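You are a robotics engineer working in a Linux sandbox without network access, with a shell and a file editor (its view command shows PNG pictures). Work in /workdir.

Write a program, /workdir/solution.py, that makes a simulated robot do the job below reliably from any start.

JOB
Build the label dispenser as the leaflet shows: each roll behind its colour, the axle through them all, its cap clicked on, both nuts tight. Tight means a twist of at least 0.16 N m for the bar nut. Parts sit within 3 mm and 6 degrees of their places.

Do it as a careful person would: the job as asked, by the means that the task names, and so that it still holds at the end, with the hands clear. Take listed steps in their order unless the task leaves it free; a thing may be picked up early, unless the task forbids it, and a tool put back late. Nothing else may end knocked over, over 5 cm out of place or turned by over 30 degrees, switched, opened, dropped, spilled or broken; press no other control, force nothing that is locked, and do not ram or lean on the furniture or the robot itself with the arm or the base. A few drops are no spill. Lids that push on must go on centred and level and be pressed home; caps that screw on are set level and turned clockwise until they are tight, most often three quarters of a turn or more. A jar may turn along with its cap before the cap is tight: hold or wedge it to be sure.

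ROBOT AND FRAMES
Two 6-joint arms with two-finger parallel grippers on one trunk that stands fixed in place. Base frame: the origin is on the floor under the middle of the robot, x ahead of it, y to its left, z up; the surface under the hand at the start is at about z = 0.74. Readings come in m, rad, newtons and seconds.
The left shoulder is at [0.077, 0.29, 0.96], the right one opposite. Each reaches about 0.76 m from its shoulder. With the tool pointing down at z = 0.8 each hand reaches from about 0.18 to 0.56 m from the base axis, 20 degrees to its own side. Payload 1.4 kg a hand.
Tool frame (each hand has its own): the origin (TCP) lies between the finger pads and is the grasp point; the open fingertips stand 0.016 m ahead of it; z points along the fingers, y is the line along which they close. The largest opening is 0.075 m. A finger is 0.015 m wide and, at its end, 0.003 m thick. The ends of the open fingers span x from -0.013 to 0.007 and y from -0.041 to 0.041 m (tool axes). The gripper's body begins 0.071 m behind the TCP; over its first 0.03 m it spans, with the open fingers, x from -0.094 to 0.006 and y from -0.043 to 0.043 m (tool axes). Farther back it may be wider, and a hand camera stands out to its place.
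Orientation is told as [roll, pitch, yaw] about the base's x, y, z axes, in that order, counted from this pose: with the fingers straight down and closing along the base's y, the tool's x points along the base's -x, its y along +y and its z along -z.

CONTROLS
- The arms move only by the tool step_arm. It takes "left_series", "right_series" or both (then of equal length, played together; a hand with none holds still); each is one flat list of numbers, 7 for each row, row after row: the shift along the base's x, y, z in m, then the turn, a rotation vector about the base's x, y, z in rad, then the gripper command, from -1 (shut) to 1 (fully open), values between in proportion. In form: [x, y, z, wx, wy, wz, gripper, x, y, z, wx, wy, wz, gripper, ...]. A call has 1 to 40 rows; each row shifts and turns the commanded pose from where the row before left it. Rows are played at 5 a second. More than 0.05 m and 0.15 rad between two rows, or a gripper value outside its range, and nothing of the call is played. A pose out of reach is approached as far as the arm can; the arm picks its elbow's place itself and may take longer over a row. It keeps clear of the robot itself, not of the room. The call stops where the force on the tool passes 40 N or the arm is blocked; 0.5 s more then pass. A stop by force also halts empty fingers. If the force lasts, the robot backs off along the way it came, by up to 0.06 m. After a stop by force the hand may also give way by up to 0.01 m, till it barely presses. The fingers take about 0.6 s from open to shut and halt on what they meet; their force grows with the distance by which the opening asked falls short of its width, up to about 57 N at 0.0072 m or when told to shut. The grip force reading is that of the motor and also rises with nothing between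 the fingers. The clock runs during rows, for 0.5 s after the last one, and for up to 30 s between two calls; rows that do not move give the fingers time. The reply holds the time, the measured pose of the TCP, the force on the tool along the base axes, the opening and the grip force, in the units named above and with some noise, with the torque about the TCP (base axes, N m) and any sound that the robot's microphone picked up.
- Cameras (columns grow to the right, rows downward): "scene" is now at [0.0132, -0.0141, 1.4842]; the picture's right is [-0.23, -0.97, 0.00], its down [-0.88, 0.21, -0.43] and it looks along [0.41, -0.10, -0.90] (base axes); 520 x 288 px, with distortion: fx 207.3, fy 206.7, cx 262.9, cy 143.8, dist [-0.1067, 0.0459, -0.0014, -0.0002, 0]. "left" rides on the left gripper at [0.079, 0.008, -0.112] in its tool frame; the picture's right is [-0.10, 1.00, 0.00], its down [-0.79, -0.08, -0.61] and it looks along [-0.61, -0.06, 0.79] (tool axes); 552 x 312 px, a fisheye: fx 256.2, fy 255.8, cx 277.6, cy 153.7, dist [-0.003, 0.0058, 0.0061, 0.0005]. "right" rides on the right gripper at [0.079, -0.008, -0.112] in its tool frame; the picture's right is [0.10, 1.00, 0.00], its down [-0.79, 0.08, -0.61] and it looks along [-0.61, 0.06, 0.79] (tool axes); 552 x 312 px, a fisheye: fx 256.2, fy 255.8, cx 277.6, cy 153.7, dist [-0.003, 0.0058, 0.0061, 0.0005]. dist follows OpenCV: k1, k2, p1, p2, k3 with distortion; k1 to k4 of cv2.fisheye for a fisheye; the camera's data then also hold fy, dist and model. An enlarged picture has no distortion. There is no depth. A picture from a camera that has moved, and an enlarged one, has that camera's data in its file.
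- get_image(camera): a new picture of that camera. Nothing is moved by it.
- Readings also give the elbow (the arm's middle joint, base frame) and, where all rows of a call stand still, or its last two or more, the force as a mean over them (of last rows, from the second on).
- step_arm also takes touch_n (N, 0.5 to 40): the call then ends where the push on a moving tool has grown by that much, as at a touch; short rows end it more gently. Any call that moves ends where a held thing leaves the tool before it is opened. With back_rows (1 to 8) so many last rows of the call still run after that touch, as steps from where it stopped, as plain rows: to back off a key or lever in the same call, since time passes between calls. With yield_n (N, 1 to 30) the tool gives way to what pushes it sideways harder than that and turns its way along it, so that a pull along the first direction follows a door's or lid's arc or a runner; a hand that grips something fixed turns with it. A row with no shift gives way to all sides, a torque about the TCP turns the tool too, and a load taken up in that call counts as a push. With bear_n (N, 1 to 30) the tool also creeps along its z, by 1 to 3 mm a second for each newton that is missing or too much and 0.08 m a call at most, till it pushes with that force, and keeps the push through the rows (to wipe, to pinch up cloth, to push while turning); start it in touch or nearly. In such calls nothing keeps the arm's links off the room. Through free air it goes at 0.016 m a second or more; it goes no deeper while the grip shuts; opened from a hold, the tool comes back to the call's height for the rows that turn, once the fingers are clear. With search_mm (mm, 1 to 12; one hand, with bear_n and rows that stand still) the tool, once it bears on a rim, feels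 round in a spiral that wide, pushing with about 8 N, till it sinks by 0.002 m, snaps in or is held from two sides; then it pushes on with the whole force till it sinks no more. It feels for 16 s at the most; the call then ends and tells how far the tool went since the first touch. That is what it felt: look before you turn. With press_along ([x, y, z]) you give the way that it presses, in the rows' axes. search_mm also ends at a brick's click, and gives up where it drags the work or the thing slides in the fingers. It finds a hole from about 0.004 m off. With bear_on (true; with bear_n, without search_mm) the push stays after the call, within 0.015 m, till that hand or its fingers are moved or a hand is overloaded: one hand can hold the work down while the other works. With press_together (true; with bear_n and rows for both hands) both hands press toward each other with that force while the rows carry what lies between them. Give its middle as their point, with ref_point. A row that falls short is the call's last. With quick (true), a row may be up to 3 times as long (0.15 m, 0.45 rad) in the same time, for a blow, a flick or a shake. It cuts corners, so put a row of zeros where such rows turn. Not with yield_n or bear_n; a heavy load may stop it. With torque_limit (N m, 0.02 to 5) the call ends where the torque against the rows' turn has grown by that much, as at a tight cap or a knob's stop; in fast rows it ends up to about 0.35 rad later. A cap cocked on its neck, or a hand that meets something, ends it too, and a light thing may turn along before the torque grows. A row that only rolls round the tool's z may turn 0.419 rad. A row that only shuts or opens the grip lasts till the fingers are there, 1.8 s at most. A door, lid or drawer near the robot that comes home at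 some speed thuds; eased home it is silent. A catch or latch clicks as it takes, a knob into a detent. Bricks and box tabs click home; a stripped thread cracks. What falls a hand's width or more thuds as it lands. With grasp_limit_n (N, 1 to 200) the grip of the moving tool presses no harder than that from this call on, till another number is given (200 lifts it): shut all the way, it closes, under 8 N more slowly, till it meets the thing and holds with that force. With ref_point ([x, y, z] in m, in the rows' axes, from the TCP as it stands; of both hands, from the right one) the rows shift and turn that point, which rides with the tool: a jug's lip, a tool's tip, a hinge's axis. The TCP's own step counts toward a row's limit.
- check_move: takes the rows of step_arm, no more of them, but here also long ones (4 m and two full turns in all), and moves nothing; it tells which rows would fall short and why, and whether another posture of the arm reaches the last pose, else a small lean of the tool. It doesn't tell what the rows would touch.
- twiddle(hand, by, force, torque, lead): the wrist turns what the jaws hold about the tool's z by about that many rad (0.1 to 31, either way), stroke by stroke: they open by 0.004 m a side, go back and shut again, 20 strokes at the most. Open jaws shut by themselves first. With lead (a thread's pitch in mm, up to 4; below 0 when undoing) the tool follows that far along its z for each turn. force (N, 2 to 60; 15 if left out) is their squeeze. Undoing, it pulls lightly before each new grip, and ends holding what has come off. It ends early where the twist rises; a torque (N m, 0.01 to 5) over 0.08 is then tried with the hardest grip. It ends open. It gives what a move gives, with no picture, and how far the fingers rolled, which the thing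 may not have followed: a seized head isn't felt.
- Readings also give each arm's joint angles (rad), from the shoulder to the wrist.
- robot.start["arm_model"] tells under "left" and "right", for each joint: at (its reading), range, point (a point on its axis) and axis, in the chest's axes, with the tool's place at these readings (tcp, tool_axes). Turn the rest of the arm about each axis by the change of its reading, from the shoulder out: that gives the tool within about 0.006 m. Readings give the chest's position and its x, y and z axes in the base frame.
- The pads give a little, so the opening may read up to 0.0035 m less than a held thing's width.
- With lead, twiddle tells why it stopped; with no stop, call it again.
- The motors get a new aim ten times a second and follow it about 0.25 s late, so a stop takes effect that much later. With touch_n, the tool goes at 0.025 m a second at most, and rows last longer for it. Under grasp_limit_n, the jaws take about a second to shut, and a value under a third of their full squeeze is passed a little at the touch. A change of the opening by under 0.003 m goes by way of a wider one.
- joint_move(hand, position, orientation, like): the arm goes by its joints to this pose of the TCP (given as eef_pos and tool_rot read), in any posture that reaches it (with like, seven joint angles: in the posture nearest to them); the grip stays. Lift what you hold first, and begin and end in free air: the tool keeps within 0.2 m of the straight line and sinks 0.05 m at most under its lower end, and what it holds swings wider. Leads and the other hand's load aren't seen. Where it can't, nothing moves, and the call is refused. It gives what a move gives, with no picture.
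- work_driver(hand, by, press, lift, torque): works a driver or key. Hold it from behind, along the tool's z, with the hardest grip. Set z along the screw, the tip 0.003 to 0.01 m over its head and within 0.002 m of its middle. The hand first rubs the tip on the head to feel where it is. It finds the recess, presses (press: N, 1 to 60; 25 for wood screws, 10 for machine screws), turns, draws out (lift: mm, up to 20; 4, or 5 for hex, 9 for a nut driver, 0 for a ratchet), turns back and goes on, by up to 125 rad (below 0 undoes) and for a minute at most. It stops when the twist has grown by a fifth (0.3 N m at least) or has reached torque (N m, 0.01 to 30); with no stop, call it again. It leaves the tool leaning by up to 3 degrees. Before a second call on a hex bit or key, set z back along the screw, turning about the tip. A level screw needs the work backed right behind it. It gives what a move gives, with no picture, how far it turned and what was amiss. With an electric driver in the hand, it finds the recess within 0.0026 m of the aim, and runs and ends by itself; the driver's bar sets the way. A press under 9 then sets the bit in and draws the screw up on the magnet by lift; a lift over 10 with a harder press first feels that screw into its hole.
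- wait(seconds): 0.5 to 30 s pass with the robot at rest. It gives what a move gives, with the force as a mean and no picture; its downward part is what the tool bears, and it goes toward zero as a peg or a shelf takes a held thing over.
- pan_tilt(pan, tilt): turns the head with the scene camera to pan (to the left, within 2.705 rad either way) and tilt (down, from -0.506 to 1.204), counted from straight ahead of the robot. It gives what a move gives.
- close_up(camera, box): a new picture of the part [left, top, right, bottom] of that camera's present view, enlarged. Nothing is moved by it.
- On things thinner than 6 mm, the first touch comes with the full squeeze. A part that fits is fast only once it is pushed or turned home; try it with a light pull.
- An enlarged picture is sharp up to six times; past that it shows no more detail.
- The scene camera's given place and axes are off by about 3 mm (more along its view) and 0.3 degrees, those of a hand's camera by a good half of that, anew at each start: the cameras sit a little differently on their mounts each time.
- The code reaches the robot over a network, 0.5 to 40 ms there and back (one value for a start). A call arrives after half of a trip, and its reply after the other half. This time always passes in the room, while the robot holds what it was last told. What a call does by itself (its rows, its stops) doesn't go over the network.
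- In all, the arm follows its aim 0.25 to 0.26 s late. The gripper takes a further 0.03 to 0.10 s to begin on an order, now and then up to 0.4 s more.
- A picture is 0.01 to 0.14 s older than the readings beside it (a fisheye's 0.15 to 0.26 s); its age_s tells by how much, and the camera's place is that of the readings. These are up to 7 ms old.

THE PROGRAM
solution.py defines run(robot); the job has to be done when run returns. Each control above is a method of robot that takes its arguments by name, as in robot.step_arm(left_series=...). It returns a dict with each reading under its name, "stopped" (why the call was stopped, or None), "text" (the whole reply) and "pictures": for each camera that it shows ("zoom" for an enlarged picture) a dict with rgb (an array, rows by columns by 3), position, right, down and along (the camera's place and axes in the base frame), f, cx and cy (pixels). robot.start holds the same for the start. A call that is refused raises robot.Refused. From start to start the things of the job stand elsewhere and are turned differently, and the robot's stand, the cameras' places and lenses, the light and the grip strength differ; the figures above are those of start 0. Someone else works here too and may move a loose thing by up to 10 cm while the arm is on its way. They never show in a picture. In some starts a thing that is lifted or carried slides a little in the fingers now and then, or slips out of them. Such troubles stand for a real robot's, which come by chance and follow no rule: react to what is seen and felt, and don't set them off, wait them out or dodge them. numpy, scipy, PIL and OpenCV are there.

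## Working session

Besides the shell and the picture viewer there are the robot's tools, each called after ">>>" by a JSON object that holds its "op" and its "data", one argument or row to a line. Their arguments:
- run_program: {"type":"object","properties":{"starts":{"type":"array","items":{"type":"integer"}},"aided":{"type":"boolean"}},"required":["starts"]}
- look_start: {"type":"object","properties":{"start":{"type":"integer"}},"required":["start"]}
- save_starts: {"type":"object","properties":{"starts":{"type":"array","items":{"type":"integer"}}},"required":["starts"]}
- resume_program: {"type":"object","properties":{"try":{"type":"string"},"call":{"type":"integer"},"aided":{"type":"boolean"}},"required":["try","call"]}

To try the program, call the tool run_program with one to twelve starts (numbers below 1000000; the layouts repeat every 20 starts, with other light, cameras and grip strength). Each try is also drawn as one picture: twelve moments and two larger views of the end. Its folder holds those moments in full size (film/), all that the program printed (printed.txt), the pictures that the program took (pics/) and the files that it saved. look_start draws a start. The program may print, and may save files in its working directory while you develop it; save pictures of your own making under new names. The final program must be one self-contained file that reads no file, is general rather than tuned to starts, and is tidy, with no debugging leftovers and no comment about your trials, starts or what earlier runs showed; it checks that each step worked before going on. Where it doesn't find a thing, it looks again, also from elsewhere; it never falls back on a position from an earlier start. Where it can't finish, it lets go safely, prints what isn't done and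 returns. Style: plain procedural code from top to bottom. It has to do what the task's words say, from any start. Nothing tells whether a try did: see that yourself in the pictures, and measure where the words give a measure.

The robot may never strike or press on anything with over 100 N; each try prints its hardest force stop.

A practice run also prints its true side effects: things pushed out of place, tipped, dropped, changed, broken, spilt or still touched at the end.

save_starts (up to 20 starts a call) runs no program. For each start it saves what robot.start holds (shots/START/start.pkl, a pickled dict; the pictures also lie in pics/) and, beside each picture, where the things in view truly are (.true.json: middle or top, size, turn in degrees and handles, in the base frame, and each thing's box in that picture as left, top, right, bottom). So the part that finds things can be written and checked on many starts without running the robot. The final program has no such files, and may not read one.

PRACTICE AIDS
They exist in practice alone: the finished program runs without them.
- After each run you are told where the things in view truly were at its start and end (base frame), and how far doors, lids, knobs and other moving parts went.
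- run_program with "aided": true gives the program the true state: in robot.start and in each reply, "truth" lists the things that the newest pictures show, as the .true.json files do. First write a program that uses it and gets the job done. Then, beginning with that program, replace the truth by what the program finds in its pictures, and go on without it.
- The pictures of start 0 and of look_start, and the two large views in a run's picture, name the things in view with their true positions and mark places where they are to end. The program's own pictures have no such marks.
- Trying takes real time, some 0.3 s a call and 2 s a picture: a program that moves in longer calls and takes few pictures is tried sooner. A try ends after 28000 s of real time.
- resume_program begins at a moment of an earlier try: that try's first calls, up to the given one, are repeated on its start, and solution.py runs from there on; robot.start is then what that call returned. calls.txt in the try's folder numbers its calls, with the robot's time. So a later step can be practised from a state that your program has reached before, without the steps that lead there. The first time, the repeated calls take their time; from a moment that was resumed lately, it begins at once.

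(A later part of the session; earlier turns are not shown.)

```bash
cd /workdir && cat src/a_geometry.py src/b_shapes.py src/c_filter.py
```

```text
"""Builds the label dispenser: guide bar, nuts, end plates, dividers, rolls, axle and cap.

The arms' own readings are a few millimetres and degrees off, so every step is guided by pictures.
One Kalman filter holds the errors of the arms and cameras and the poses of all parts; it is fed by
fitting the parts' outlines to the edges in enlarged pictures.
"""
import itertools

import cv2
import numpy as np
from scipy.spatial import ConvexHull

HANDS = ("left", "right")
X, Y, Z = np.eye(3)
TOOL_DOWN = np.diag([-1.0, 1.0, -1.0])
MAX_OPENING = 0.075

ROBOT = {}    # the robot, its newest readings and the cameras' lenses
ARMS = {}     # for each hand: kinematic model, read pose, opening, what it holds
FRAMES = {}   # parts, fingers and cameras, each posed on a parent frame
BELIEF = {}   # the filter's state vector and covariance


class Trouble(Exception):
    """A step did not work."""


# ---------------------------------------------------------------- rigid motions

def turn(vector):
    """Rotation matrix of a rotation vector."""
    return cv2.Rodrigues(np.asarray(vector, float))[0]


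def turn_vector(rotation):
    """Rotation vector of a rotation matrix."""
    sine = (rotation - rotation.T)[[2, 0, 1], [1, 2, 0]] / 2
    if np.linalg.norm(sine) < 1e-3 and np.trace(rotation) > 0:
        return sine
    return cv2.Rodrigues(np.ascontiguousarray(rotation))[0].ravel()


def pose(position=(0, 0, 0), rotation=np.eye(3)):
    matrix = np.eye(4)
    matrix[:3, :3] = rotation
    matrix[:3, 3] = position
    return matrix


def inverse(matrix):
    return pose(-matrix[:3, :3].T @ matrix[:3, 3], matrix[:3, :3].T)


def apply(matrix, points):
    return np.asarray(points, float) @ matrix[:3, :3].T + matrix[:3, 3]


def shifted(matrix, shift):
    return pose(shift) @ matrix


def turned_about(point, vector):
    """The motion that turns everything about an axis through a point."""
    rotation = turn(vector)
    return pose(point - rotation @ point, rotation)


def difference(goal, start):
    """Shift and rotation vector that lead from one pose to another."""
    return np.r_[goal[:3, 3] - start[:3, 3], turn_vector(goal[:3, :3] @ start[:3, :3].T)]


def unit(vector):
    return vector / np.linalg.norm(vector, axis=-1, keepdims=True)


def angle_between(first, second):
    return np.arctan2(np.linalg.norm(np.cross(first, second)), first @ second)


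def shortest_turn(start, end):
    """Rotation vector that takes one direction to another."""
    axis = np.cross(start, end)
    return axis / max(np.linalg.norm(axis), 1e-9) * angle_between(start, end)


def spins(axis, count):
    return [pose(rotation=turn(2 * np.pi * index / count * axis)) for index in range(count)]


def downward(yaw=0.0, pitch=0.0, roll=0.0):
    """Tool orientation: straight down, then tilted, then turned about the vertical."""
    return turn(yaw * Z) @ turn(pitch * Y) @ turn(roll * X) @ TOOL_DOWN


def twists(axes, points):
    """Columns of velocity at the origin and spin, for turns about axes through points."""
    return np.vstack([np.cross(points, axes).T, axes.T])


# ---------------------------------------------------------------- the kit and the hands (metres)

BASE_HEIGHT = 0.022
BASE_FRONT, BASE_BACK, BASE_HALF = -0.068, 0.040, 0.145
SLOT_PITCH, SLOT_DEPTH = 0.034, 0.014
STUD_X, STUD_Y, STUD_HEIGHT, WASHER_HEIGHT = -0.052, 0.128, 0.0226, 0.0016
BAR_HEIGHT = 0.012
PLATE_RADIUS, PLATE_FOOT, PLATE_HALF, PLATE_HOLE = 0.028, 0.044, 0.0025, 0.0063
AXLE_HEIGHT = PLATE_FOOT - SLOT_DEPTH
AXLE_HALF, KNOB_LENGTH = 0.121, 0.018
ROLL_RADIUS, ROLL_HALF = 0.027, 0.012
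NUT_HEIGHT, NUT_BOSS, NUT_PITCH = 0.017, 0.005, 0.001
CAP_HALF = 0.010
FINGER_TIP = 0.0156
ALONG_Y = pose(rotation=turn(-np.pi / 2 * X))


def polyline(corners, step=0.003, closed=False):
    """Edge samples, each a point and a direction, along straight lines."""
    corners = np.array(corners, float)
    ends = np.roll(corners, -1, axis=0) if closed else corners[1:]
    samples = []
    for start, end in zip(corners, ends):
        count = max(1, round(np.linalg.norm(end - start) / step))
        along = (np.arange(count)[:, None] + 0.5) / count
        samples.append(np.hstack([start + along * (end - start), np.tile(unit(end - start), (count, 1))]))
    return np.vstack(samples)


def ring(radius, centre, count=32):
    """Edge samples on a circle about the z axis."""
    angles = np.linspace(0, 2 * np.pi, count, endpoint=False)
    outward = np.c_[np.cos(angles), np.sin(angles), 0 * angles]
    return np.hstack([np.array(centre) + radius * outward, np.cross(Z, outward)])


def placed(matrix, edges):
    return np.hstack([apply(matrix, edges[:, :3]), edges[:, 3:] @ matrix[:3, :3].T])


def rectangle(xs, ys, z):
    return [(xs[0], ys[0], z), (xs[1], ys[0], z), (xs[1], ys[1], z), (xs[0], ys[1], z)]


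def box(xs, ys, zs):
    return np.array(list(itertools.product(xs, ys, zs)), float)


def turned_body(profile, count=24):
    """Corners of a body of revolution about z, given as (radius, height) pairs."""
    return np.vstack([ring(radius, (0, 0, height), count)[:, :3] for radius, height in profile])


def shape(edges=(), solids=(), rounds=()):
    """A model: sharp edges, convex solids (as corners) and cylinders (pose, radius, from, to)."""
    planes = [np.unique(ConvexHull(corners).equations.round(7), axis=0) for corners in solids]
    edges = np.vstack([np.zeros((0, 6)), *edges])
    return {"edges": edges, "rounds": list(rounds), "corners": list(solids), "planes": planes,
            "points": np.vstack([edges[:, :3], *solids])}


def base_shape():
    outline = (BASE_FRONT, BASE_BACK), (-BASE_HALF, BASE_HALF)
    edges = [polyline(rectangle(*outline, 0), 0.004, True)]
    solids, rounds = [box(*outline, (-BASE_HEIGHT, 0))], []
    for y in np.arange(-3, 4) * SLOT_PITCH:
        edges.append(polyline(rectangle((-0.0285, 0.0285), (y - 0.003, y + 0.003), 0), 0.003, True))
    for y, side in itertools.product(np.arange(-2.5, 3) * SLOT_PITCH, (-1, 1)):
        section = [(0.006, 0), (0.0195, 0), (0.0205, 0.011)]
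        solids.append(np.array([(side * x, y + half, z) for x, z in section for half in (-0.01, 0.01)]))
    for y in (-STUD_Y, STUD_Y):
        stud = pose((STUD_X, y, 0))
        edges.append(ring(0.008, (STUD_X, y, WASHER_HEIGHT), 16))
        solids.append(apply(stud, turned_body([(0.003, 0), (0.003, STUD_HEIGHT)], 12)))
        rounds.append((stud, 0.003, 0.004, STUD_HEIGHT - 0.002))
    return shape(edges, solids, rounds)


def bar_shape():
    outline, top = ((-0.008, 0.008), (-0.14, 0.14)), BAR_HEIGHT / 2
    edges = [polyline(rectangle(*outline, z), 0.004, True) for z in (-top, top)]
    edges += [polyline([(x, y, -top), (x, y, top)]) for x, y in itertools.product(*outline)]
    edges += [ring(0.0036, (0, y, z), 16) for y in (-STUD_Y, STUD_Y) for z in (-top, top)]
    return shape(edges, [box(*outline, (-top, top))])


def plate_shape():
    """The origin is the middle of the hole; the plate's thickness lies along y."""
    arc = [(PLATE_RADIUS * np.cos(a), PLATE_RADIUS * np.sin(a)) for a in np.linspace(0, np.pi, 11)]
    outline = arc + [(-PLATE_RADIUS, -PLATE_FOOT), (PLATE_RADIUS, -PLATE_FOOT)]
    faces = [np.array([(x, y, z) for x, z in outline]) for y in (-PLATE_HALF, PLATE_HALF)]
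    edges = [polyline(face, 0.0025, True) for face in faces]
    edges += [polyline([faces[0][k], faces[1][k]], 0.001) for k in (-2, -1)]
    edges += [placed(ALONG_Y, ring(PLATE_HOLE, (0, 0, y), 20)) for y in (-PLATE_HALF, PLATE_HALF)]
    return shape(edges, [np.vstack(faces)])


def roll_shape():
    edges = [placed(ALONG_Y, ring(radius, (0, 0, y), count))
             for y in (-ROLL_HALF, ROLL_HALF) for radius, count in ((ROLL_RADIUS, 64), (0.012, 20))]
    body = turned_body([(ROLL_RADIUS, -ROLL_HALF), (ROLL_RADIUS, ROLL_HALF)])
    return shape(edges, [apply(ALONG_Y, body)], [(ALONG_Y, ROLL_RADIUS, -ROLL_HALF, ROLL_HALF)])


def axle_shape():
    """The tip points along y."""
    neck, cone = KNOB_LENGTH - AXLE_HALF, AXLE_HALF - 0.01
    knob = [(0.012, 0.001 - AXLE_HALF), (0.012, neck)]
    edges = [placed(ALONG_Y, ring(radius, (0, 0, y), 32)) for radius, y in knob]
    edges.append(placed(ALONG_Y, ring(0.002, (0, 0, AXLE_HALF), 12)))
    bodies = [turned_body(knob), turned_body([(0.005, neck), (0.005, cone), (0.002, AXLE_HALF)], 16)]
    rounds = [(ALONG_Y, 0.012, knob[0][1], neck), (ALONG_Y, 0.005, neck, cone)]
    return shape(edges, [apply(ALONG_Y, body) for body in bodies], rounds)


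def nut_shape():
    """The origin is the middle of the underside."""
    head = [(0.0118, NUT_BOSS + 0.0004), (0.0118, NUT_HEIGHT - 0.001), (0.0109, NUT_HEIGHT)]
    boss = [(0.0073, 0), (0.0073, NUT_BOSS)]
    edges = [ring(radius, (0, 0, z), 40) for radius, z in head[:2]]
    edges += [ring(0.0033, (0, 0, NUT_HEIGHT), 32), ring(0.0073, (0, 0, 0), 20)]
    return shape(edges, [turned_body(head), turned_body(boss)], [(pose(), 0.012, head[0][1], head[1][1])])


def cap_shape():
    """The closed end points along z."""
    profile = [(0.012, -CAP_HALF), (0.012, CAP_HALF - 0.002), (0.010, CAP_HALF)]
    edges = [ring(radius, (0, 0, z), 40) for radius, z in profile]
    return shape(edges, [turned_body(profile)], [(pose(), 0.012, -CAP_HALF, CAP_HALF - 0.002)])


def finger_shape(side):
    """One finger in tool axes, with its pad in the plane y = 0."""
    mirror = np.array([1, side, 1])
    tip = box((-0.0057, 0.0058), (0, 0.0029), (FINGER_TIP,)) * mirror
    knee = box((-0.0291, 0.0056), (0, 0.0079), (-0.0105,)) * mirror
    root = box((-0.083, 0.007), (0, 0.0305), (-0.071,)) * mirror
    edges = [polyline([tip[2], tip[0], knee[0]], 0.001),
             polyline([tip[3], knee[3], 0.7 * knee[3] + 0.3 * root[3]], 0.001)]
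    return shape(edges, [np.vstack([tip, knee]), np.vstack([knee, root])])


def hand_shape():
    """The gripper's body and motor in tool axes."""
    motor = apply(pose((-0.044, 0, 0)), turned_body([(0.032, -0.19), (0.032, -0.09)], 12))
    return shape([], [box((-0.094, 0.006), (-0.048, 0.048), (-0.101, -0.071)), motor])


SHAPES = {"base": base_shape(), "bar": bar_shape(), "plate": plate_shape(), "roll": roll_shape(),
          "axle": axle_shape(), "nut": nut_shape(), "cap": cap_shape(), "hand": hand_shape(),
          "finger -1": finger_shape(-1), "finger 1": finger_shape(1), "none": shape(),
          "camera": shape([], [box((-0.016, 0.016), (-0.016, 0.016), (-0.032, -0.002))]),
          "leaflet": shape([], [box((0.205, 0.3), (-0.23, 0.23), (-BASE_HEIGHT, 0.3))])}
OBSTACLES = ("base", "bar", "plate", "roll", "axle", "nut", "cap", "leaflet")


# ---------------------------------------------------------------- kinematics

def chain(hand, angles):
    """The tool's pose and each joint's axis and place at these joint angles."""
    arm = ARMS[hand]
    motion, axes, points = pose(), [], []
    for axis, point, angle in zip(arm["axes"], arm["points"], angles - arm["home"]):
        axes.append(motion[:3, :3] @ axis)
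        points.append(apply(motion, point))
        motion = motion @ turned_about(point, angle * axis)
    return motion @ arm["tool"], np.array(axes), np.array(points)


def joints_for(hand, goal):
    """Joint angles that put the tool at a pose, and the smallest room that a joint has left."""
    arm = ARMS[hand]
    reach = goal[:3, 3] - 0.044 * goal[:3, 0] - 0.15 * goal[:3, 2] - arm["points"][0]
    heading = np.arctan2(reach[1], reach[0]) * arm["axes"][0][2]
    angles = np.array([heading, 0.6, 1.5, 1.0, 1.57, 0.0])
    for _ in range(25):
        tool, axes, points = chain(hand, angles)
        error = difference(goal, tool)
        if np.abs(error).max() < 1e-4:
            low, high = arm["range"].T
            return angles, min((angles - low).min(), (high - angles).min(), angles[2] - 0.25)
        jacobian = twists(axes, points - tool[:3, 3])
        step = np.linalg.solve(jacobian.T @ jacobian + 1e-5 * np.eye(6), jacobian.T @ error)
        angles = angles + step / max(1.0, np.abs(step).max() / 0.6)
    return angles, -1.0


def gravity_torques(tool, axes, points):
    """Rough torque of the arm's own weight on each joint."""
    weights = [(1, 1.5, points[1:3].mean(0)), (2, 1.0, points[2:4].mean(0)), (3, 0.5, points[4]),
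               (5, 0.9, apply(tool, (-0.03, 0, -0.11)))]
    torques = np.zeros(6)
    for last, mass, centre in weights:
        moments = np.cross(centre - points, -9.81 * mass * Z)
        torques[:last + 1] += (moments * axes).sum(1)[:last + 1]
    return torques


# ---------------------------------------------------------------- the filter

JOINT_OFFSET = np.array([0.012, 0.025, 0.02, 0.04, 0.04, 0.05])
JOINT_SAG = np.array([0, 0.001, 0.001, 0.012, 0.010, 0])
JOINT_PLAY = np.array([0.003, 0.002, 0.003, 0.003, 0.003, 0.003])


def new_states(spread, mean=0.0):
    """Appends states to the filter and returns their indices."""
    count = len(BELIEF["mean"])
    BELIEF["mean"] = np.r_[BELIEF["mean"], np.zeros(len(spread)) + mean]
    BELIEF["cov"] = np.pad(BELIEF["cov"], (0, len(spread)))
    indices = np.arange(count, count + len(spread))
    BELIEF["cov"][indices, indices] = np.square(spread)
    return indices


def fade(indices, keep, spread):
    """Lets states forget: each keeps a share of its value and tends to the given spread."""
    BELIEF["mean"][indices] *= keep
    BELIEF["cov"][indices] *= np.reshape(keep, (-1, 1))
    BELIEF["cov"][:, indices] *= keep
    BELIEF["cov"][indices, indices] += (1 - np.square(keep)) * np.square(spread)


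def loosen(name, spread):
    """Allows for a part having moved by about this much, in its own axes."""
    indices = FRAMES[name]["states"]
    BELIEF["cov"][indices, indices] += np.square(spread)


def set_frame(name, parent, local, spread, kind=None):
    """Poses a frame on its parent, forgetting what was known of it."""
    if name not in FRAMES:
        FRAMES[name] = {"states": new_states(np.zeros(6)), "kind": kind or "none"}
    FRAMES[name].update(parent=parent, local=local, lost=False)
    fade(FRAMES[name]["states"], np.zeros(6), spread)


def attach(name, parent, spread):
    """Hands a part over to another parent, where it is now."""
    set_frame(name, parent, inverse(where(parent)) @ where(name), spread)


def arm_error(hand, angles, mean):
    """The motion from the read to the true tool pose, and its change with the filter's states."""
    arm = ARMS[hand]
    read, axes, points = chain(hand, angles)
    torques = gravity_torques(read, axes, points)
    error = mean[arm["offset"]] + mean[arm["play"]] + mean[arm["sag"]] * torques
    true, axes, points = chain(hand, angles + error)
    jacobian = np.zeros((6, len(mean)))
    jacobian[:, arm["offset"]] = jacobian[:, arm["play"]] = twists(axes, points)
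    jacobian[:, arm["sag"]] = twists(axes, points) * torques
    return true @ inverse(read), jacobian


def frame(name, mean):
    """The pose of a hand or frame, and its twist for a change of each of the filter's states."""
    if name == "room":
        return pose(), np.zeros((6, len(mean)))
    if name in HANDS:
        error, jacobian = arm_error(name, ARMS[name]["angles"], mean)
        return error @ ARMS[name]["read"], jacobian
    entry = FRAMES[name]
    matrix, jacobian = frame(entry["parent"], mean)
    error = mean[entry["states"]]
    matrix = matrix @ entry["local"] @ pose(error[:3], turn(error[3:]))
    jacobian[:3, entry["states"][:3]] = matrix[:3, :3] @ turn(-error[3:])
    jacobian[:, entry["states"][3:]] = twists(matrix[:3, :3].T, matrix[:3, 3])
    return matrix, jacobian


def where(name, seen_from="room"):
    """The best estimate of a pose."""
    return inverse(frame(seen_from, BELIEF["mean"])[0]) @ frame(name, BELIEF["mean"])[0]


def reading_for(hand, goal):
    """The pose that the arm reads when the tool truly is at the goal, with its joint angles."""
    mean = BELIEF["mean"].copy()
    mean[ARMS[hand]["play"]] = 0
    reading = inverse(arm_error(hand, ARMS[hand]["angles"], mean)[0]) @ goal
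    angles, room = joints_for(hand, reading)
    return inverse(arm_error(hand, angles, mean)[0]) @ goal, angles, room


def note_readings(reply):
    """Takes over the readings of a reply, and lets the filter follow the arms."""
    ROBOT["last"] = reply
    for hand in HANDS:
        arm = ARMS[hand]
        roll, pitch, yaw = reply[hand + "_tool_rot"]
        angles = np.array(reply[hand + "_joint angles"])[arm["joints"]]
        travel = np.abs(angles - arm["angles"])
        if travel.max() > 0:
            fade(arm["play"], np.exp(-travel / 0.02 - travel.max() / 0.2), JOINT_PLAY)
            BELIEF["cov"][arm["offset"], arm["offset"]] += min(travel.max(), 0.5) * 0.002 ** 2
        arm.update(read=pose(reply[hand + "_eef_pos"], downward(yaw, pitch, roll)), angles=angles,
                   gap=reply[hand + "_finger_gap"])
        for side in (-1, 1):
            FRAMES[f"{hand} finger {side}"]["local"] = pose(side * arm["gap"] / 2 * Y)


def camera_pose(picture):
    axes = np.array([picture["right"], picture["down"], picture["along"]], float).T
    return pose(picture["position"], turn(turn_vector(axes)))


def set_up(robot):
    """Fills the tables from what the robot tells at the start."""
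    start = robot.start
    for table in (ROBOT, ARMS, FRAMES, BELIEF):
        table.clear()
    ROBOT.update(robot=robot, lenses=dict(start["pictures"]), random=np.random.default_rng(0))
    BELIEF.update(mean=np.zeros(0), cov=np.zeros((0, 0)))
    chest = pose(start["chest position"], np.array(start["chest axes"], float).T)
    for hand in HANDS:
        model = start["arm_model"][hand]
        joints = np.flatnonzero(np.abs(model["axis"]).sum(1))
        home = np.array(model["at"])[joints]
        ARMS[hand] = {
            "joints": joints, "home": home, "angles": home, "range": np.array(model["range"])[joints],
            "axes": unit(np.array(model["axis"])[joints]) @ chest[:3, :3].T,
            "points": apply(chest, np.array(model["point"])[joints]),
            "tool": chest @ pose(model["tcp"], turn(turn_vector(np.array(model["tool_axes"]).T))),
            "offset": new_states(JOINT_OFFSET), "play": new_states(JOINT_PLAY),
            "sag": new_states(JOINT_SAG / 2, JOINT_SAG), "opening": MAX_OPENING, "holds": None}
        set_frame(hand + " body", hand, pose(), np.zeros(6), "hand")
        for side in (-1, 1):
            set_frame(f"{hand} finger {side}", hand, pose(), np.zeros(6), f"finger {side}")
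    note_readings(start)
    for hand in HANDS:
        mount = inverse(ARMS[hand]["read"]) @ camera_pose(start["pictures"][hand])
        set_frame(hand + " camera", hand, mount, [0.002] * 3 + [0.003] * 3, "camera")
    set_frame("scene camera", "room", camera_pose(start["pictures"]["scene"]),
              [0.003, 0.003, 0.005] + [0.005] * 3)
```

```bash
cd /workdir && cat src/d_vision.py src/e_motion.py
```

```text
# ---------------------------------------------------------------- pictures and outlines

DIRECTIONS = 8


def lens_pixels(camera, points):
    """Where points appear in a camera's whole picture."""
    lens = ROBOT["lenses"][camera]
    x, y, z = apply(inverse(where(camera + " camera")), points).T
    radius = np.hypot(x, y) + 1e-9
    if lens["model"] == "fisheye":
        bent = np.arctan2(radius, z)
    else:
        slope = np.minimum(radius / np.maximum(z, 1e-3), 1.6)
        bent = slope * (1 + lens["dist"][0] * slope ** 2 + lens["dist"][1] * slope ** 4)
    return np.c_[x, y] * (lens["f"] * bent / radius)[:, None] + (lens["cx"], lens["cy"])


def prepare(camera, picture):
    """A view: the picture, with the nearest edge pixel of each direction for every pixel."""
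    image = cv2.GaussianBlur(np.log(picture["rgb"].astype(np.float32) + 30), (0, 0), 0.8)
    gradients = [cv2.Sobel(image, cv2.CV_32F, *order) * 250 for order in ((1, 0), (0, 1))]
    channel = np.hypot(*gradients).argmax(2)[..., None]
    across, down = [np.take_along_axis(gradient, channel, 2)[..., 0] for gradient in gradients]
    edges = cv2.Canny(across.astype(np.int16), down.astype(np.int16), 35, 70, L2gradient=True) > 0
    direction = np.arctan2(down, across) * DIRECTIONS / np.pi
    nearest = np.full((DIRECTIONS, *edges.shape, 2), -999, np.int16)
    for index in range(DIRECTIONS):
        mask = edges & (np.abs((direction - index + DIRECTIONS / 2) % DIRECTIONS - DIRECTIONS / 2) < 0.9)
        if mask.any():
            labels = cv2.distanceTransformWithLabels(np.uint8(~mask), cv2.DIST_L2, 5,
                                                     labelType=cv2.DIST_LABEL_PIXEL)[1]
            nearest[index] = np.argwhere(mask)[:, ::-1].astype(np.int16)[labels - 1]
    hsv = cv2.cvtColor(picture["rgb"].astype(np.float32) / 255, cv2.COLOR_RGB2HSV)
    return {"camera": camera + " camera", "rgb": picture["rgb"], "hsv": hsv, "image": image, "nearest": nearest,
            "f": picture["f"], "centre": np.array([picture["cx"], picture["cy"]]),
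            "size": np.array(edges.shape[::-1])}


def pixel_box(camera, points, margin):
    """The corners of the part of a camera's picture that covers the points and a margin round them."""
    points = np.reshape(points, (-1, 1, 3)) + box(*[(-margin, margin)] * 3)
    pixels = lens_pixels(camera, points.reshape(-1, 3))
    size = np.array(ROBOT["lenses"][camera]["rgb"].shape[1::-1])
    low = np.clip(pixels.min(0), 0, size - 40)
    return low, np.clip(pixels.max(0), low + 40, size)


def enlarge(camera, low, high):
    reply = ROBOT["robot"].close_up(camera=camera, box=[int(value) for value in (*low, *high)])
    picture = reply["pictures"]["zoom"]
    if camera in HANDS:
        ARMS[camera]["read"] = camera_pose(picture) @ inverse(FRAMES[camera + " camera"]["local"])
    return picture


def look(camera, points, margin=0.01):
    """An enlarged view that covers the points, with a margin in metres round them."""
    return prepare(camera, enlarge(camera, *pixel_box(camera, points, margin)))


def stitch(pictures, points):
    """One view of the points, put together from enlarged pictures of the scene camera."""
    focus = 850.0
    seen = apply(inverse(where("scene camera")), points)
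    pixels = focus * np.clip(seen[:, :2] / seen[:, 2:], -1.3, 1.3)
    size = np.ptp(pixels, axis=0).astype(int)
    total, weight = np.zeros((size[1], size[0], 3)), np.full((size[1], size[0], 1), 1e-6)
    for picture in pictures:
        scale = focus / picture["f"]
        shift = -pixels.min(0) - scale * np.array([picture["cx"], picture["cy"]])
        warp = np.c_[scale * np.eye(2), shift]
        share = np.outer(*map(np.bartlett, picture["rgb"].shape[:2]))
        share = cv2.warpAffine(share, warp, size)[..., None]
        total += share * cv2.warpAffine(picture["rgb"], warp, size, flags=cv2.INTER_CUBIC)
        weight += share
    centre = -pixels.min(0)
    return prepare("scene", {"rgb": np.uint8(total / weight), "f": focus, "cx": centre[0], "cy": centre[1]})


def overview(points):
    """A sharp view of a wide area from the scene camera."""
    low, high = pixel_box("scene", points, 0)
    tile = np.minimum((140, 78), high - low)
    starts = [np.linspace(first, last, int(np.ceil((last - first) / (0.8 * length))) + 1)
              for first, last, length in zip(low, high - tile, tile)]
    return stitch([enlarge("scene", start, start + tile) for start in itertools.product(*starts)], points)


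def project(view, points):
    """Pixels of points that are given in the camera's axes."""
    return view["centre"] + view["f"] * points[..., :2] / np.maximum(points[..., 2:], 1e-3)


def inside(view, pixels, border=3):
    return ((pixels > border) & (pixels < view["size"] - 1 - border)).all(-1)


def behind(planes, eye, points, grow):
    """Which points a convex solid, grown by a margin, hides from the eye."""
    start = planes[:, :3] @ eye + planes[:, 3] - grow
    fall = start - (points @ planes[:, :3].T + planes[:, 3] - grow)
    crossing = start / np.where(np.abs(fall) < 1e-12, 1e-12, fall)
    enter = np.where(fall >= 0, crossing, 0).max(1, initial=0)
    return enter < np.where(fall < 0, crossing, 1).min(1, initial=1)


def behind_arm(hand, eye, points):
    """Which points the links of an arm hide from the eye."""
    joints = chain(hand, ARMS[hand]["angles"])[2]
    links = [np.linspace(joints[k], joints[k + 1], count) for k, count in ((1, 8), (2, 8), (3, 3))]
    centres, rays = np.vstack(links) - eye, points - eye
    along = np.clip(rays @ centres.T / (rays ** 2).sum(1)[:, None], 0, 1)
    return (np.linalg.norm(along[..., None] * rays[:, None] - centres, axis=2) < 0.045).any(1)


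def all_poses(mean):
    """The pose of every frame."""
    poses = {name: frame(name, mean)[0] for name in ("room", *HANDS)}
    while len(poses) < len(FRAMES) + 3:
        for name, entry in FRAMES.items():
            if name not in poses and entry["parent"] in poses:
                error = mean[entry["states"]]
                poses[name] = poses[entry["parent"]] @ entry["local"] @ pose(error[:3], turn(error[3:]))
    return poses


def unhidden(camera, points, poses, own=None):
    """Which points a camera sees past the parts, hands and arms."""
    eye = poses[camera][:3, 3]
    hidden = np.zeros(len(points), bool)
    for name, entry in FRAMES.items():
        if name not in poses or entry["lost"] and name != own:
            continue
        into = inverse(poses[name])
        local_eye, local_points = apply(into, eye), apply(into, points)
        for planes in SHAPES[entry["kind"]]["planes"]:
            hidden |= behind(planes, local_eye, local_points, -0.0002 if name == own else 0.0003)
    if camera == "scene camera" and "left" in poses:
        hidden |= behind_arm("left", eye, points) | behind_arm("right", eye, points)
    return ~hidden


def outline(name, eye, focus):
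    """A part's edges and, for an eye in the part's axes, the outlines of round faces that show wide enough."""
    model = SHAPES[FRAMES[name]["kind"]]
    edges = [model["edges"]]
    for matrix, radius, start, end in model["rounds"]:
        x, y, _ = apply(inverse(matrix), eye)
        if 1.5 < np.hypot(x, y) / radius < focus / 6:
            for side in (-1, 1):
                angle = np.arctan2(y, x) + side * np.arccos(radius / np.hypot(x, y))
                ends = [(radius * np.cos(angle), radius * np.sin(angle), z) for z in (start, end)]
                edges.append(placed(matrix, polyline(ends, 0.002 if end - start < 0.05 else 0.003)))
    return np.vstack(edges)


def inner_twins(edges, pixels, normals):
    """Which samples lie just inside another edge, too near it to be told apart in the picture."""
    outward = normals * np.sign(((pixels - pixels.sum(0) / max(len(pixels), 1)) * normals).sum(1))[:, None]
    ahead = outward @ pixels.T - (outward * pixels).sum(1)[:, None]
    first, second = np.nonzero((ahead > 0) & (ahead < 3) & (np.abs(edges[:, 3:] @ edges[:, 3:].T) > 0.995))
    apart = edges[second, :3] - edges[first, :3]
    along = np.abs((apart * edges[first, 3:]).sum(1))
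    twins = (along < 0.0025) & (np.linalg.norm(apart, axis=1) > along + 0.0015)
    return np.isin(np.arange(len(edges)), first[twins])


def visible_edges(view, name, poses):
    """Point, pixel and normal in the picture of each edge sample that a view should show."""
    camera, part = poses[view["camera"]], poses[name]
    edges = placed(part, outline(name, apply(inverse(part), camera[:3, 3]), view["f"]))
    seen = placed(inverse(camera), edges)
    pixels = project(view, seen[:, :3])
    along = project(view, seen[:, :3] + 1e-4 * seen[:, 3:]) - pixels
    keep = inside(view, pixels) & (seen[:, 2] > 0.03)
    keep &= np.linalg.norm(along, axis=1) * seen[:, 2] > 2e-5 * view["f"]
    keep[keep] = unhidden(view["camera"], edges[keep, :3], poses, name)
    normals = unit(along[:, ::-1] * (-1, 1) + 1e-12)
    keep[keep] = ~inner_twins(edges[keep], pixels[keep], normals[keep])
    return edges[keep, :3], pixels[keep], normals[keep]


def expected_edges(view, name, poses):
    """Pixel, normal and the pixel's change with the part's twist, for each visible edge sample."""
    points, pixels, normals = visible_edges(view, name, poses)
    camera = poses[view["camera"]]
    seen = apply(inverse(camera), points)
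    slopes = camera[:3, :2].T - (seen[:, :2] / seen[:, 2:])[..., None] * camera[:3, 2]
    slopes *= (view["f"] / seen[:, 2])[:, None, None]
    change = np.concatenate([slopes, np.cross(points[:, None], slopes)], axis=2)
    return pixels, normals, change


def nearest_edges(view, pixels, normals):
    """For pixels of any shape (..., samples, 2): the way to the nearest edge of the same direction."""
    index = np.round(np.arctan2(normals[:, 1], normals[:, 0]) * DIRECTIONS / np.pi).astype(int)
    column, row = np.moveaxis(np.clip(np.round(pixels), 0, view["size"] - 1).astype(int), -1, 0)
    return view["nearest"][index % DIRECTIONS, row, column] - pixels


def fine_edges(view, pixels, normals, reach):
    """The distance along each normal to the edge there, to a fraction of a pixel, or NaN."""
    steps = np.arange(-reach - 1.5, reach + 1.6, 0.5)
    profile = 0
    for aside in (-1.5, 0, 1.5):
        grid = (pixels + aside * normals[:, ::-1] * (-1, 1))[:, None] + steps[:, None] * normals[:, None]
        profile = profile + cv2.remap(view["image"], grid.astype(np.float32), None, cv2.INTER_LINEAR,
                                      borderMode=cv2.BORDER_REPLICATE) / 3
    profile = np.exp(0.5 * profile)
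    contrast = np.linalg.norm(profile[:, 4:] - profile[:, :-4], axis=2)
    before, middle, after, steps = contrast[:, :-2], contrast[:, 1:-1], contrast[:, 2:], steps[3:-3]
    peaks = (middle >= before) & (middle > after) & (middle > 0.35)
    best = np.argmax(peaks * np.sqrt(middle) * np.exp(-(steps / reach) ** 2), axis=1)
    before, middle, after = [values[np.arange(len(best)), best] for values in (before, middle, after)]
    offsets = steps[best] + 0.25 * (before - after) / np.minimum(before - 2 * middle + after, -1e-6)
    return np.where(peaks.any(1), offsets, np.nan)


def search_outline(views, expected, changes):
    """Tries many poses from the prior, slides each onto the nearest edges, and returns the best."""
    every = [slice(None, None, 1 + len(pixels) // 160) for pixels, _, _ in expected]
    size = changes[0].shape[2]
    spread = max(np.sqrt(np.mean(np.square(change).sum((1, 2)))) for change in changes if len(change))
    guesses = ROBOT["random"].normal(size=(int(np.clip(spread * 12, 30, 300)), size)) * 1.2
    guesses[0] = 0
    for width in np.geomspace(np.clip(spread / 2, 2, 10), 1.2, 9):
        information, pull, score = np.eye(size), -guesses, -0.3 * np.square(guesses).sum(1)
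        for view, (pixels, normals, _), change, some in zip(views, expected, changes, every):
            pixels, normals, change = pixels[some], normals[some], change[some]
            ways = nearest_edges(view, pixels + np.einsum("nij,gj->gni", change, guesses), normals)
            weights = 1 / (1 + np.square(ways).sum(2) / width ** 2) ** 2
            slopes = np.einsum("ni,nij->nj", normals, change)
            information = information + (weights[..., None] * slopes).transpose(0, 2, 1) @ slopes / width ** 2
            pull = pull + (weights * (ways * normals).sum(2)) @ slopes / width ** 2
            score = score + np.sqrt(weights).sum(1)
        best = guesses[np.argmax(score)]
        guesses = guesses + np.linalg.solve(information, pull[..., None])[..., 0]
    return best


def fit(name, views, least=0.5):
    """Fits a part's outline to the views and updates the filter; tells whether the part was found."""
    mean, cov = BELIEF["mean"], BELIEF["cov"]
    relative = np.vstack([frame(name, mean)[1] - frame(view["camera"], mean)[1] for view in views])
    variances, axes = np.linalg.eigh(relative @ cov @ relative.T)
    axes = axes[:, variances > 1e-12] / np.sqrt(variances[variances > 1e-12])
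    gain = cov @ relative.T @ axes
    motions = (relative @ gain).reshape(len(views), 6, -1)
    guess = np.zeros(gain.shape[1])
    for reach in (None, 4, 2.5, 2):
        poses = all_poses(mean + gain @ guess)
        expected = [expected_edges(view, name, poses) for view in views]
        changes = [change @ motion for (_, _, change), motion in zip(expected, motions)]
        if sum(map(len, changes)) < 15:
            return False
        if reach is None:
            guess = search_outline(views, expected, changes)
            continue
        offsets, slopes, weights = [], [], []
        for view, (pixels, normals, _), change in zip(views, expected, changes):
            if len(pixels):
                offsets.append(fine_edges(view, pixels, normals, reach))
                slopes.append(np.einsum("ni,nij->nj", normals, change))
                weights.append(np.full(len(pixels), min(1.0, 60 / len(pixels))))
        offsets, slopes, weights = np.concatenate(offsets), np.vstack(slopes), np.concatenate(weights)
        found, offsets = ~np.isnan(offsets), np.nan_to_num(offsets)
        step = np.zeros_like(guess)
        for _ in range(4):
            trust = weights * found / (1 + np.square((offsets - slopes @ step) / (0.3 * reach)))
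            information = np.eye(len(guess)) + (slopes.T * trust) @ slopes
            step = np.linalg.solve(information, slopes.T @ (trust * offsets) - guess)
        guess = guess + step
    FRAMES[name]["share"] = np.mean(found & (np.abs(offsets - slopes @ step) < 1.0))
    FRAMES[name]["match"] = {"share": FRAMES[name]["share"], "count": len(found), "surprise": np.linalg.norm(guess)}
    if FRAMES[name]["share"] < least or np.linalg.norm(guess) > 7:
        return False
    BELIEF["mean"] = mean + gain @ guess
    BELIEF["cov"] = cov - gain @ (np.eye(len(guess)) - np.linalg.inv(information)) @ gain.T
    return True


def corners_of(name):
    return apply(where(name), np.vstack(SHAPES[FRAMES[name]["kind"]]["corners"]))




# ---------------------------------------------------------------- moving the arms

def rows_for(hand, steps):
    grip = 2 * ARMS[hand]["opening"] / MAX_OPENING - 1
    return {hand + "_series": [float(value) for step in steps for value in (*step, grip)]}


def check_hands():
    """Raises if a part has left the fingers."""
    for hand, arm in ARMS.items():
        if arm["holds"] and arm["gap"] < arm["width"] - 0.003:
            name = arm["holds"]
            release(hand, "room")
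            FRAMES[name]["lost"] = True
            raise Trouble(f"the {name} slipped out of the {hand} hand")


def play(hand, steps, settle=1, **options):
    """Plays rows of shift and turn; tells whether a limit given in the options ended them."""
    steps = list(steps) + [np.zeros(6)] * settle
    for first in range(0, len(steps), 40):
        reply = ROBOT["robot"].step_arm(**rows_for(hand, steps[first:first + 40]), **options)
        note_readings(reply)
        check_hands()
        if reply["stopped"] and not options:
            raise Trouble(f"the {hand} hand was stopped: {reply['stopped']}")
        if reply["stopped"]:
            return True
    return False


def equal_steps(change, step=0.02):
    count = int(max(np.linalg.norm(change[:3]) / step, np.linalg.norm(change[3:]) / (4 * step))) + 1
    return [change / count] * count


def shift_hand(hand, shift, step=0.01, **options):
    return play(hand, equal_steps(np.r_[shift, 0, 0, 0], step), **options)


def move(hand, goal, step=0.01, **options):
    """Takes the tool to a true pose on a straight line, turning the way that the joints allow."""
    arm = ARMS[hand]
    reading, angles, room = reading_for(hand, goal)
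    if room < 0:
        raise Trouble(f"the {hand} hand does not reach its goal")
    change = difference(reading, arm["read"])
    if np.linalg.norm(change[3:]) < 1.5:
        return play(hand, equal_steps(change, step), **options)
    middle = pose(arm["read"][:3, 3] + change[:3] / 2, chain(hand, (angles + arm["angles"]) / 2)[0][:3, :3])
    halves = difference(middle, arm["read"]), difference(reading, middle)
    return play(hand, equal_steps(halves[0], step) + equal_steps(halves[1], step), **options)


def nudge(hand, goal, step=0.005):
    """Shifts the command by what the tool still lacks of a true pose."""
    play(hand, equal_steps(difference(goal, where(hand)), step))


def follow(hand, goals, **options):
    """Takes the tool along true poses that lie close together, from the first one, where it is."""
    readings = [reading_for(hand, goal)[0] for goal in goals]
    return play(hand, [difference(after, before) for before, after in itertools.pairwise(readings)], **options)


def set_opening(hand, opening, **options):
    ARMS[hand]["opening"] = min(opening, MAX_OPENING)
    play(hand, [], settle=2, **options)


def grasp(hand, name, width, force=200):
    """Shuts the fingers on a part of this width."""
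    set_opening(hand, 0, grasp_limit_n=force)
    if not width - 0.0035 < ARMS[hand]["gap"] < width + 0.0025:
        raise Trouble(f"the {name} is not between the fingers")
    attach(name, hand, [0.001] * 3 + [0.02] * 3)
    ARMS[hand].update(holds=name, width=ARMS[hand]["gap"])


def release(hand, parent):
    attach(ARMS[hand]["holds"], parent, [0.001] * 3 + [0.02] * 3)
    ARMS[hand]["holds"] = None


def let_go(hand, clearance=0.012):
    release(hand, "base")
    set_opening(hand, ARMS[hand]["width"] + clearance)
```

```bash
cd /workdir && cat src/f_search.py src/g_planning.py
```

```text
# ---------------------------------------------------------------- finding the parts

TABLE_HEIGHT = 0.745
WORKSPACE = (0.17, 0.69), (-0.64, 0.64)
ROLLS = [f"roll {number}" for number in range(1, 7)]
END_PLATES = ["end plate 1", "end plate 2"]
DIVIDERS = [f"divider {number}" for number in range(1, 6)]
KIT = {"bar": ["bar"], "roll": ROLLS, "cap": ["cap"], "nut": ["nut 1", "nut 2"],
       "plate": DIVIDERS + END_PLATES, "axle": ["axle"]}

# Ways to rest: the height over the table and the tilt about the part's x. The first is as the kit is laid out.
RESTS = {"bar": [(0.016, 0), (0.006, 0)], "axle": [(0.019, 0), (0.0085, -0.033)],
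         "plate": [(0.046, 0), (PLATE_HALF, np.pi / 2)],
         "roll": [(0.030, 0), (ROLL_RADIUS, 0), (ROLL_HALF, np.pi / 2)],
         "cap": [(CAP_HALF, 0), (0.012, np.pi / 2)],
         "nut": [(0, 0), (NUT_HEIGHT, np.pi), (0.012, np.pi / 2)]}


def colours(view, points):
    """Hue in degrees, saturation and brightness of a view at points of the room."""
    pixels = project(view, apply(inverse(where(view["camera"])), points))
    column, row = np.moveaxis(np.clip(pixels.round(), 0, view["size"] - 1).astype(int), -1, 0)
    return np.moveaxis(view["hsv"][row, column], -1, 0)


def main_hue(hue, saturation, brightness):
    """The hue of the most vivid samples."""
    total = np.sum((saturation ** 2 * brightness) ** 3 * np.exp(1j * np.radians(hue)))
    return np.angle(total, deg=True) % 360


def hue_gap(first, second):
    return np.abs((first - second + 180) % 360 - 180)


def upper_points(kind, rotation):
    """Some points on those faces of a shape that look upward when it is turned this way."""
    points = []
    for corners, planes in zip(SHAPES[kind]["corners"], SHAPES[kind]["planes"]):
        for plane in planes[planes[:, :3] @ rotation[2] > 0.6]:
            face = corners[np.abs(corners @ plane[:3] + plane[3]) < 1e-5]
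            points += [share * face + (1 - share) * face.mean(0) for share in (0.45, 0.75)]
    return np.random.default_rng(0).permutation(np.vstack(points))[:40]


def colour_scores(view, name, rotation, places):
    """For many places of a part, how much of its upper side has the part's own colour in a view."""
    kind = FRAMES[name]["kind"]
    points = upper_points(kind, rotation)
    hue, saturation, brightness = colours(view, places[:, None] + points @ rotation.T)
    if kind == "cap":
        right = (hue_gap(hue, 187) < 20) & (saturation > 0.4)
    elif kind == "nut":
        right = (hue_gap(hue, 40) < 20) & (saturation > 0.6)
    elif kind == "roll":
        gaps = hue_gap(np.arange(361)[:, None], np.array([FRAMES[roll]["hue"] for roll in ROLLS]))
        own = (gaps.argmin(1) == ROLLS.index(name)) & (gaps.min(1) < 25)
        right = own[hue.astype(int)] & (saturation > 0.45)
    elif kind == "axle":
        right = (saturation < 0.22) & ((brightness < 0.36) == (points[:, 1] < KNOB_LENGTH - AXLE_HALF))
    elif kind == "plate":
        right = (saturation < 0.22) & ((brightness < 0.5) == (name in END_PLATES))
    else:
        right = saturation < 0.33
    return right.mean(1)


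def read_labels(view):
    """Notes the colour of the label in front of each roll's place, from left to right."""
    patch = box((BASE_FRONT,), np.linspace(-0.011, 0.011, 23), np.linspace(-0.02, -0.003, 12))
    hues = [main_hue(*colours(view, apply(where("base"), patch + (2.5 - index) * SLOT_PITCH * Y)))
            for index in range(len(ROLLS))]
    for name, hue in zip(ROLLS, hues):
        FRAMES[name]["hue"] = hue
    return min(hue_gap(*pair) for pair in itertools.combinations(hues, 2)) > 10


def outline_scores(view, name, rotation, places, tolerance):
    """For many places of a part, how much of its outline has an edge within the tolerance."""
    camera = where(view["camera"])
    distance = np.linalg.norm(places.mean(0) - camera[:3, 3])
    cells = np.round(places[:, :2] / (distance / 5)) @ (1, 1000)
    scores = np.zeros(len(places))
    for cell in np.unique(cells):
        middle = places[cells == cell].mean(0)
        points, _, normals = visible_edges(view, name, {view["camera"]: camera, name: pose(middle, rotation)})
        if len(points) > 20:
            some = ROBOT["random"].permutation(len(points))[:80]
            pixels = project(view, apply(inverse(camera), places[cells == cell, None] + points[some] - middle))
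            misses = np.square(nearest_edges(view, pixels, normals[some])).sum(2)
            scores[cells == cell] = np.mean(1 / (1 + misses / (tolerance * view["f"] / distance) ** 2), axis=1)
    return scores


def sightings(view, name, area, rests, step):
    """The likeliest poses of a part in an area (xs, ys), given the (height, rotation) it may rest in."""
    grid = np.stack(np.meshgrid(*[np.arange(*limits, step) for limits in area]), -1)
    clear = unhidden(view["camera"], np.c_[grid.reshape(-1, 2), np.full(grid[..., 0].size, rests[0][0])],
                     {other: place for other, place in all_poses(BELIEF["mean"]).items()
                      if other.startswith((*HANDS, "scene"))})
    found = []
    for height, rotation in rests:
        places = np.c_[grid.reshape(-1, 2), np.full(grid[..., 0].size, height)]
        scores = colour_scores(view, name, rotation, places) * clear
        likely = scores > 0.35
        if likely.any():
            scores[likely] += outline_scores(view, name, rotation, places[likely], 0.7 * step)
            peaks = scores == cv2.dilate(scores.reshape(grid.shape[:2]), np.ones((7, 7))).ravel()
            found += [(scores[k], pose(places[k], rotation)) for k in np.flatnonzero(peaks & (scores > 0.85))]
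    return [place for _, place in sorted(found, key=lambda entry: -entry[0])]


def pokes(kind, other_kind, relative, margin):
    """Whether a point of one shape, posed on another shape, lies in that one."""
    points = apply(relative, SHAPES[kind]["points"])
    return any(((points @ planes[:, :3].T + planes[:, 3]).max(1) < margin).any()
               for planes in SHAPES[other_kind]["planes"])


def obstacles(name):
    """Kind and pose of all known things but the named one."""
    return [(entry["kind"], where(other)) for other, entry in FRAMES.items()
            if other != name and entry["kind"] in OBSTACLES and not entry["lost"]]


def is_taken(name, place, things):
    """Whether the core of a part at a pose would lie in one of the things."""
    core = place @ np.diag([0.7, 0.7, 0.7, 1])
    return any(pokes(FRAMES[name]["kind"], kind, inverse(other) @ core, 0.002) for kind, other in things)


def confirm(view, name, candidates, spread, least):
    """Fits a part at the candidate pose where its outline and its colour match best."""
    fitted, things = [], obstacles(name)
    for candidate in [place for place in candidates[:100] if not is_taken(name, place, things)][:10]:
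        set_frame(name, "room", candidate, spread)
        before = dict(BELIEF)
        if fit(name, [view], least) and not is_taken(name, where(name), things):
            colour = colour_scores(view, name, where(name)[:3, :3], where(name)[None, :3, 3])[0]
            fitted.append(((colour > 0.45) * (colour + FRAMES[name]["share"]), where(name)))
        BELIEF.update(before)
    score, best = max(fitted, key=lambda entry: entry[0], default=(0, pose()))
    set_frame(name, "room", best, spread)
    FRAMES[name]["lost"] = not (score and fit(name, [view], least))
    return not FRAMES[name]["lost"]


def locate_base(view):
    set_frame("base", "room", pose(), np.zeros(6), "base")
    rests = [(TABLE_HEIGHT + BASE_HEIGHT, turn(yaw * Z)) for yaw in np.arange(-10, 11) * 0.05]
    candidates = sightings(view, "base", ((0.25, 0.55), (-0.3, 0.3)), rests, 0.005)
    return confirm(view, "base", candidates, [0.005, 0.005, 0.01, 1e-4, 1e-4, 0.03], 0.85)


def locate(view, name, anyhow=False):
    """Searches a view for a part that rests as the kit is laid out, or else anyhow."""
    kind, base = FRAMES[name]["kind"], where("base")
    rests = []
    for height, tilt in RESTS[kind] if anyhow else RESTS[kind][:1]:
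        same_all_round = kind in ("nut", "cap") and tilt != np.pi / 2 or kind == "roll" and tilt
        count = 1 if same_all_round else {"bar": 72, "axle": 72}.get(kind, 16) if anyhow else 1 + (kind == "axle")
        rests += [(base[2, 3] - BASE_HEIGHT + height, base[:3, :3] @ spin[:3, :3] @ turn(tilt * X))
                  for spin in spins(Z, count)]
    spread = [0.003, 0.003, 0.002, 0.01, 0.01, 0.08 if anyhow else 0.01]
    return confirm(view, name, sightings(view, name, WORKSPACE, rests, 0.0025), spread, 0.5)


# ---------------------------------------------------------------- choosing grips

TRAVEL_HEIGHT = 0.075   # of the lowest carried point, over the base's top
CLEARANCE = 0.016       # by which the fingers open wider than a part
PARK = {"left": pose((0.25, 0.48, 0.97), downward()), "right": pose((0.25, -0.48, 0.97), downward())}
OTHER = {"left": "right", "right": "left"}


def tip_at(point, rotation):
    """The tool pose that has the middle of the fingertips at a point."""
    return pose(point - rotation @ (FINGER_TIP * Z), rotation)


SYMMETRIES = {"bar": spins(Z, 2), "plate": spins(Z, 2), "nut": spins(Z, 24), "cap": spins(Z, 24),
              "axle": spins(Y, 24), "roll": spins(Y, 24)}

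# Turns of a part that the closing fingers bring about or put right by themselves.
LEEWAY = {"bar": [pose(rotation=turn(angle * Y)) for angle in (-0.2, -0.1, 0, 0.1, 0.2)]}

# Ways to grip: the cost, the tool's pose in the part's axes and the width between the fingers.
GRIPS = {
    "bar": [(10 * abs(y), tip_at((0, y, 0.005 * abs(pitch) - 0.003), downward(np.pi / 2, pitch)), 0.016)
            for y in (0, -0.03, 0.03) for pitch in (0, -0.3, 0.3, -0.6, 0.5)],
    "plate": [(0, pose((0, 0, 0.016), downward(0, pitch)), 2 * PLATE_HALF) for pitch in np.arange(-4, 3) * 0.2],
    "roll": [(abs(pitch + 0.3), side @ tip_at((0, -0.0065 - 0.018 * pitch, -0.009), downward(np.pi / 2, pitch)),
              2 * ROLL_RADIUS) for side in spins(Z, 2) for pitch in (-0.15, -0.3, -0.45, -0.6)],
    "nut": [(0, tip_at((0, 0, 0.0064), downward(0, pitch)), 0.024) for pitch in (0, -0.25, -0.5)],
    "cap": [(0, tip_at((-0.006 * pitch, 0, 0.005 * abs(pitch) - 0.007), downward(0, pitch)), 0.024)
            for pitch in (0, -0.4, -0.75, 0.6)],
    "axle": [(0, pose((0, -0.04, 0.007), downward(yaw, pitch)), 0.01)
             for yaw in (-np.pi / 2, np.pi / 2) for pitch in (-0.7, -0.5, -0.25, 0, 0.25)]}


def hand_solids(hand, tool, opening):
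    """Kind and pose of the fingers, body and camera of a hand, with the margin that each needs."""
    fingers = [(f"finger {side}", tool @ pose(side * opening / 2 * Y), 0.001) for side in (-1, 1)]
    return fingers + [("hand", tool, 0.008), ("camera", tool @ FRAMES[hand + " camera"]["local"], 0.008)]


def collides(hand, tool, opening, name):
    """Whether a hand would touch the table or anything but the named part, at a pose or just over it."""
    table, things = where("base")[2, 3] - BASE_HEIGHT, obstacles(name)
    for lift in (0, 0.015, 0.035):
        for kind, place, margin in hand_solids(hand, shifted(tool, lift * Z), opening):
            points = apply(place, SHAPES[kind]["points"])
            if points[:, 2].min() < table + (0.023 if kind in ("hand", "camera") else margin):
                return True
            for other_kind, other_place in things:
                relative = inverse(other_place) @ place
                if pokes(kind, other_kind, relative, margin) or pokes(other_kind, kind, inverse(relative), margin):
                    return True
    return False


def room_for(hand, goal):
    """The least room that a joint has left, at a pose and over it."""
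    room = reading_for(hand, goal)[2]
    return room if room < 0 else min(room, reading_for(hand, shifted(goal, 0.09 * Z))[2])


def easiest(hand, options, is_free=lambda goal: True):
    """Of (cost, tool pose, choice), the cost and choice of one that is cheap and well within reach."""
    best = np.inf, None
    for cost, goal, choice in sorted(options, key=lambda option: option[0]):
        if cost >= best[0]:
            break
        room = room_for(hand, goal)
        cost += 3 * max(0.45 - room, 0)
        if room > 0.1 and cost < best[0] and is_free(goal):
            best = cost, choice
    return best


def hold_at(hand, name, places, grip, opening, like, onward=0.0):
    """The cost and the best of the equivalent poses of a part, for a grip of a hand."""
    def is_free(tool):
        pushed = shifted(tool, onward * where("base")[:3, 1])
        return not collides(hand, tool, opening, name) and (not onward or room_for(hand, pushed) > 0.1)

    options = []
    for place, symmetry in itertools.product(places, SYMMETRIES[FRAMES[name]["kind"]]):
        tool = place @ symmetry @ grip
        tilt = angle_between(tool[:3, 2], -Z)
        if tilt < 1.2:
            swing = np.linalg.norm(difference(tool, like)[3:])
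            options.append((tilt ** 2 + 0.2 * swing, tool, place @ symmetry))
    return easiest(hand, options, is_free)


def plan_carry(name, start, end, grips, hands=HANDS, onward=0.0):
    """The best way for one hand to take a part from one pose to another, and onward along the slots."""
    best = {"cost": np.inf}
    starts = [start @ leeway for leeway in LEEWAY.get(FRAMES[name]["kind"], [pose()])]
    for hand, (cost, grip, width) in itertools.product(hands, grips):
        more, first = hold_at(hand, name, starts, grip, width + CLEARANCE / 2, PARK[hand])
        if cost + more < best["cost"]:
            rest, last = hold_at(hand, name, [end], grip, width, first @ grip, onward)
            if cost + more + rest < best["cost"]:
                best = {"cost": cost + more + rest, "hand": hand, "grip": grip, "width": width,
                        "start": first, "end": last}
    return best


def plan_route(name, seat, relays, grips, hands, onward):
    """The best way to a seat of the base, or to a relay where the part can be gripped anew."""
    base = where("base")
    best = plan_carry(name, where(name), base @ seat, grips, hands, onward)
    least = best["cost"]
    for relay in relays:
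        if least < 2.5:
            break
        rest = plan_carry(name, base @ relay, base @ seat, grips, hands, onward)["cost"]
        if rest + 1 < least:
            first = plan_carry(name, where(name), base @ relay, GRIPS[FRAMES[name]["kind"]])
            if first["cost"] + rest + 1 < least:
                best, least = {**first, "relay": True}, first["cost"] + rest + 1
    if least == np.inf:
        raise Trouble(f"no hand can take the {name} to its place")
    return best
```

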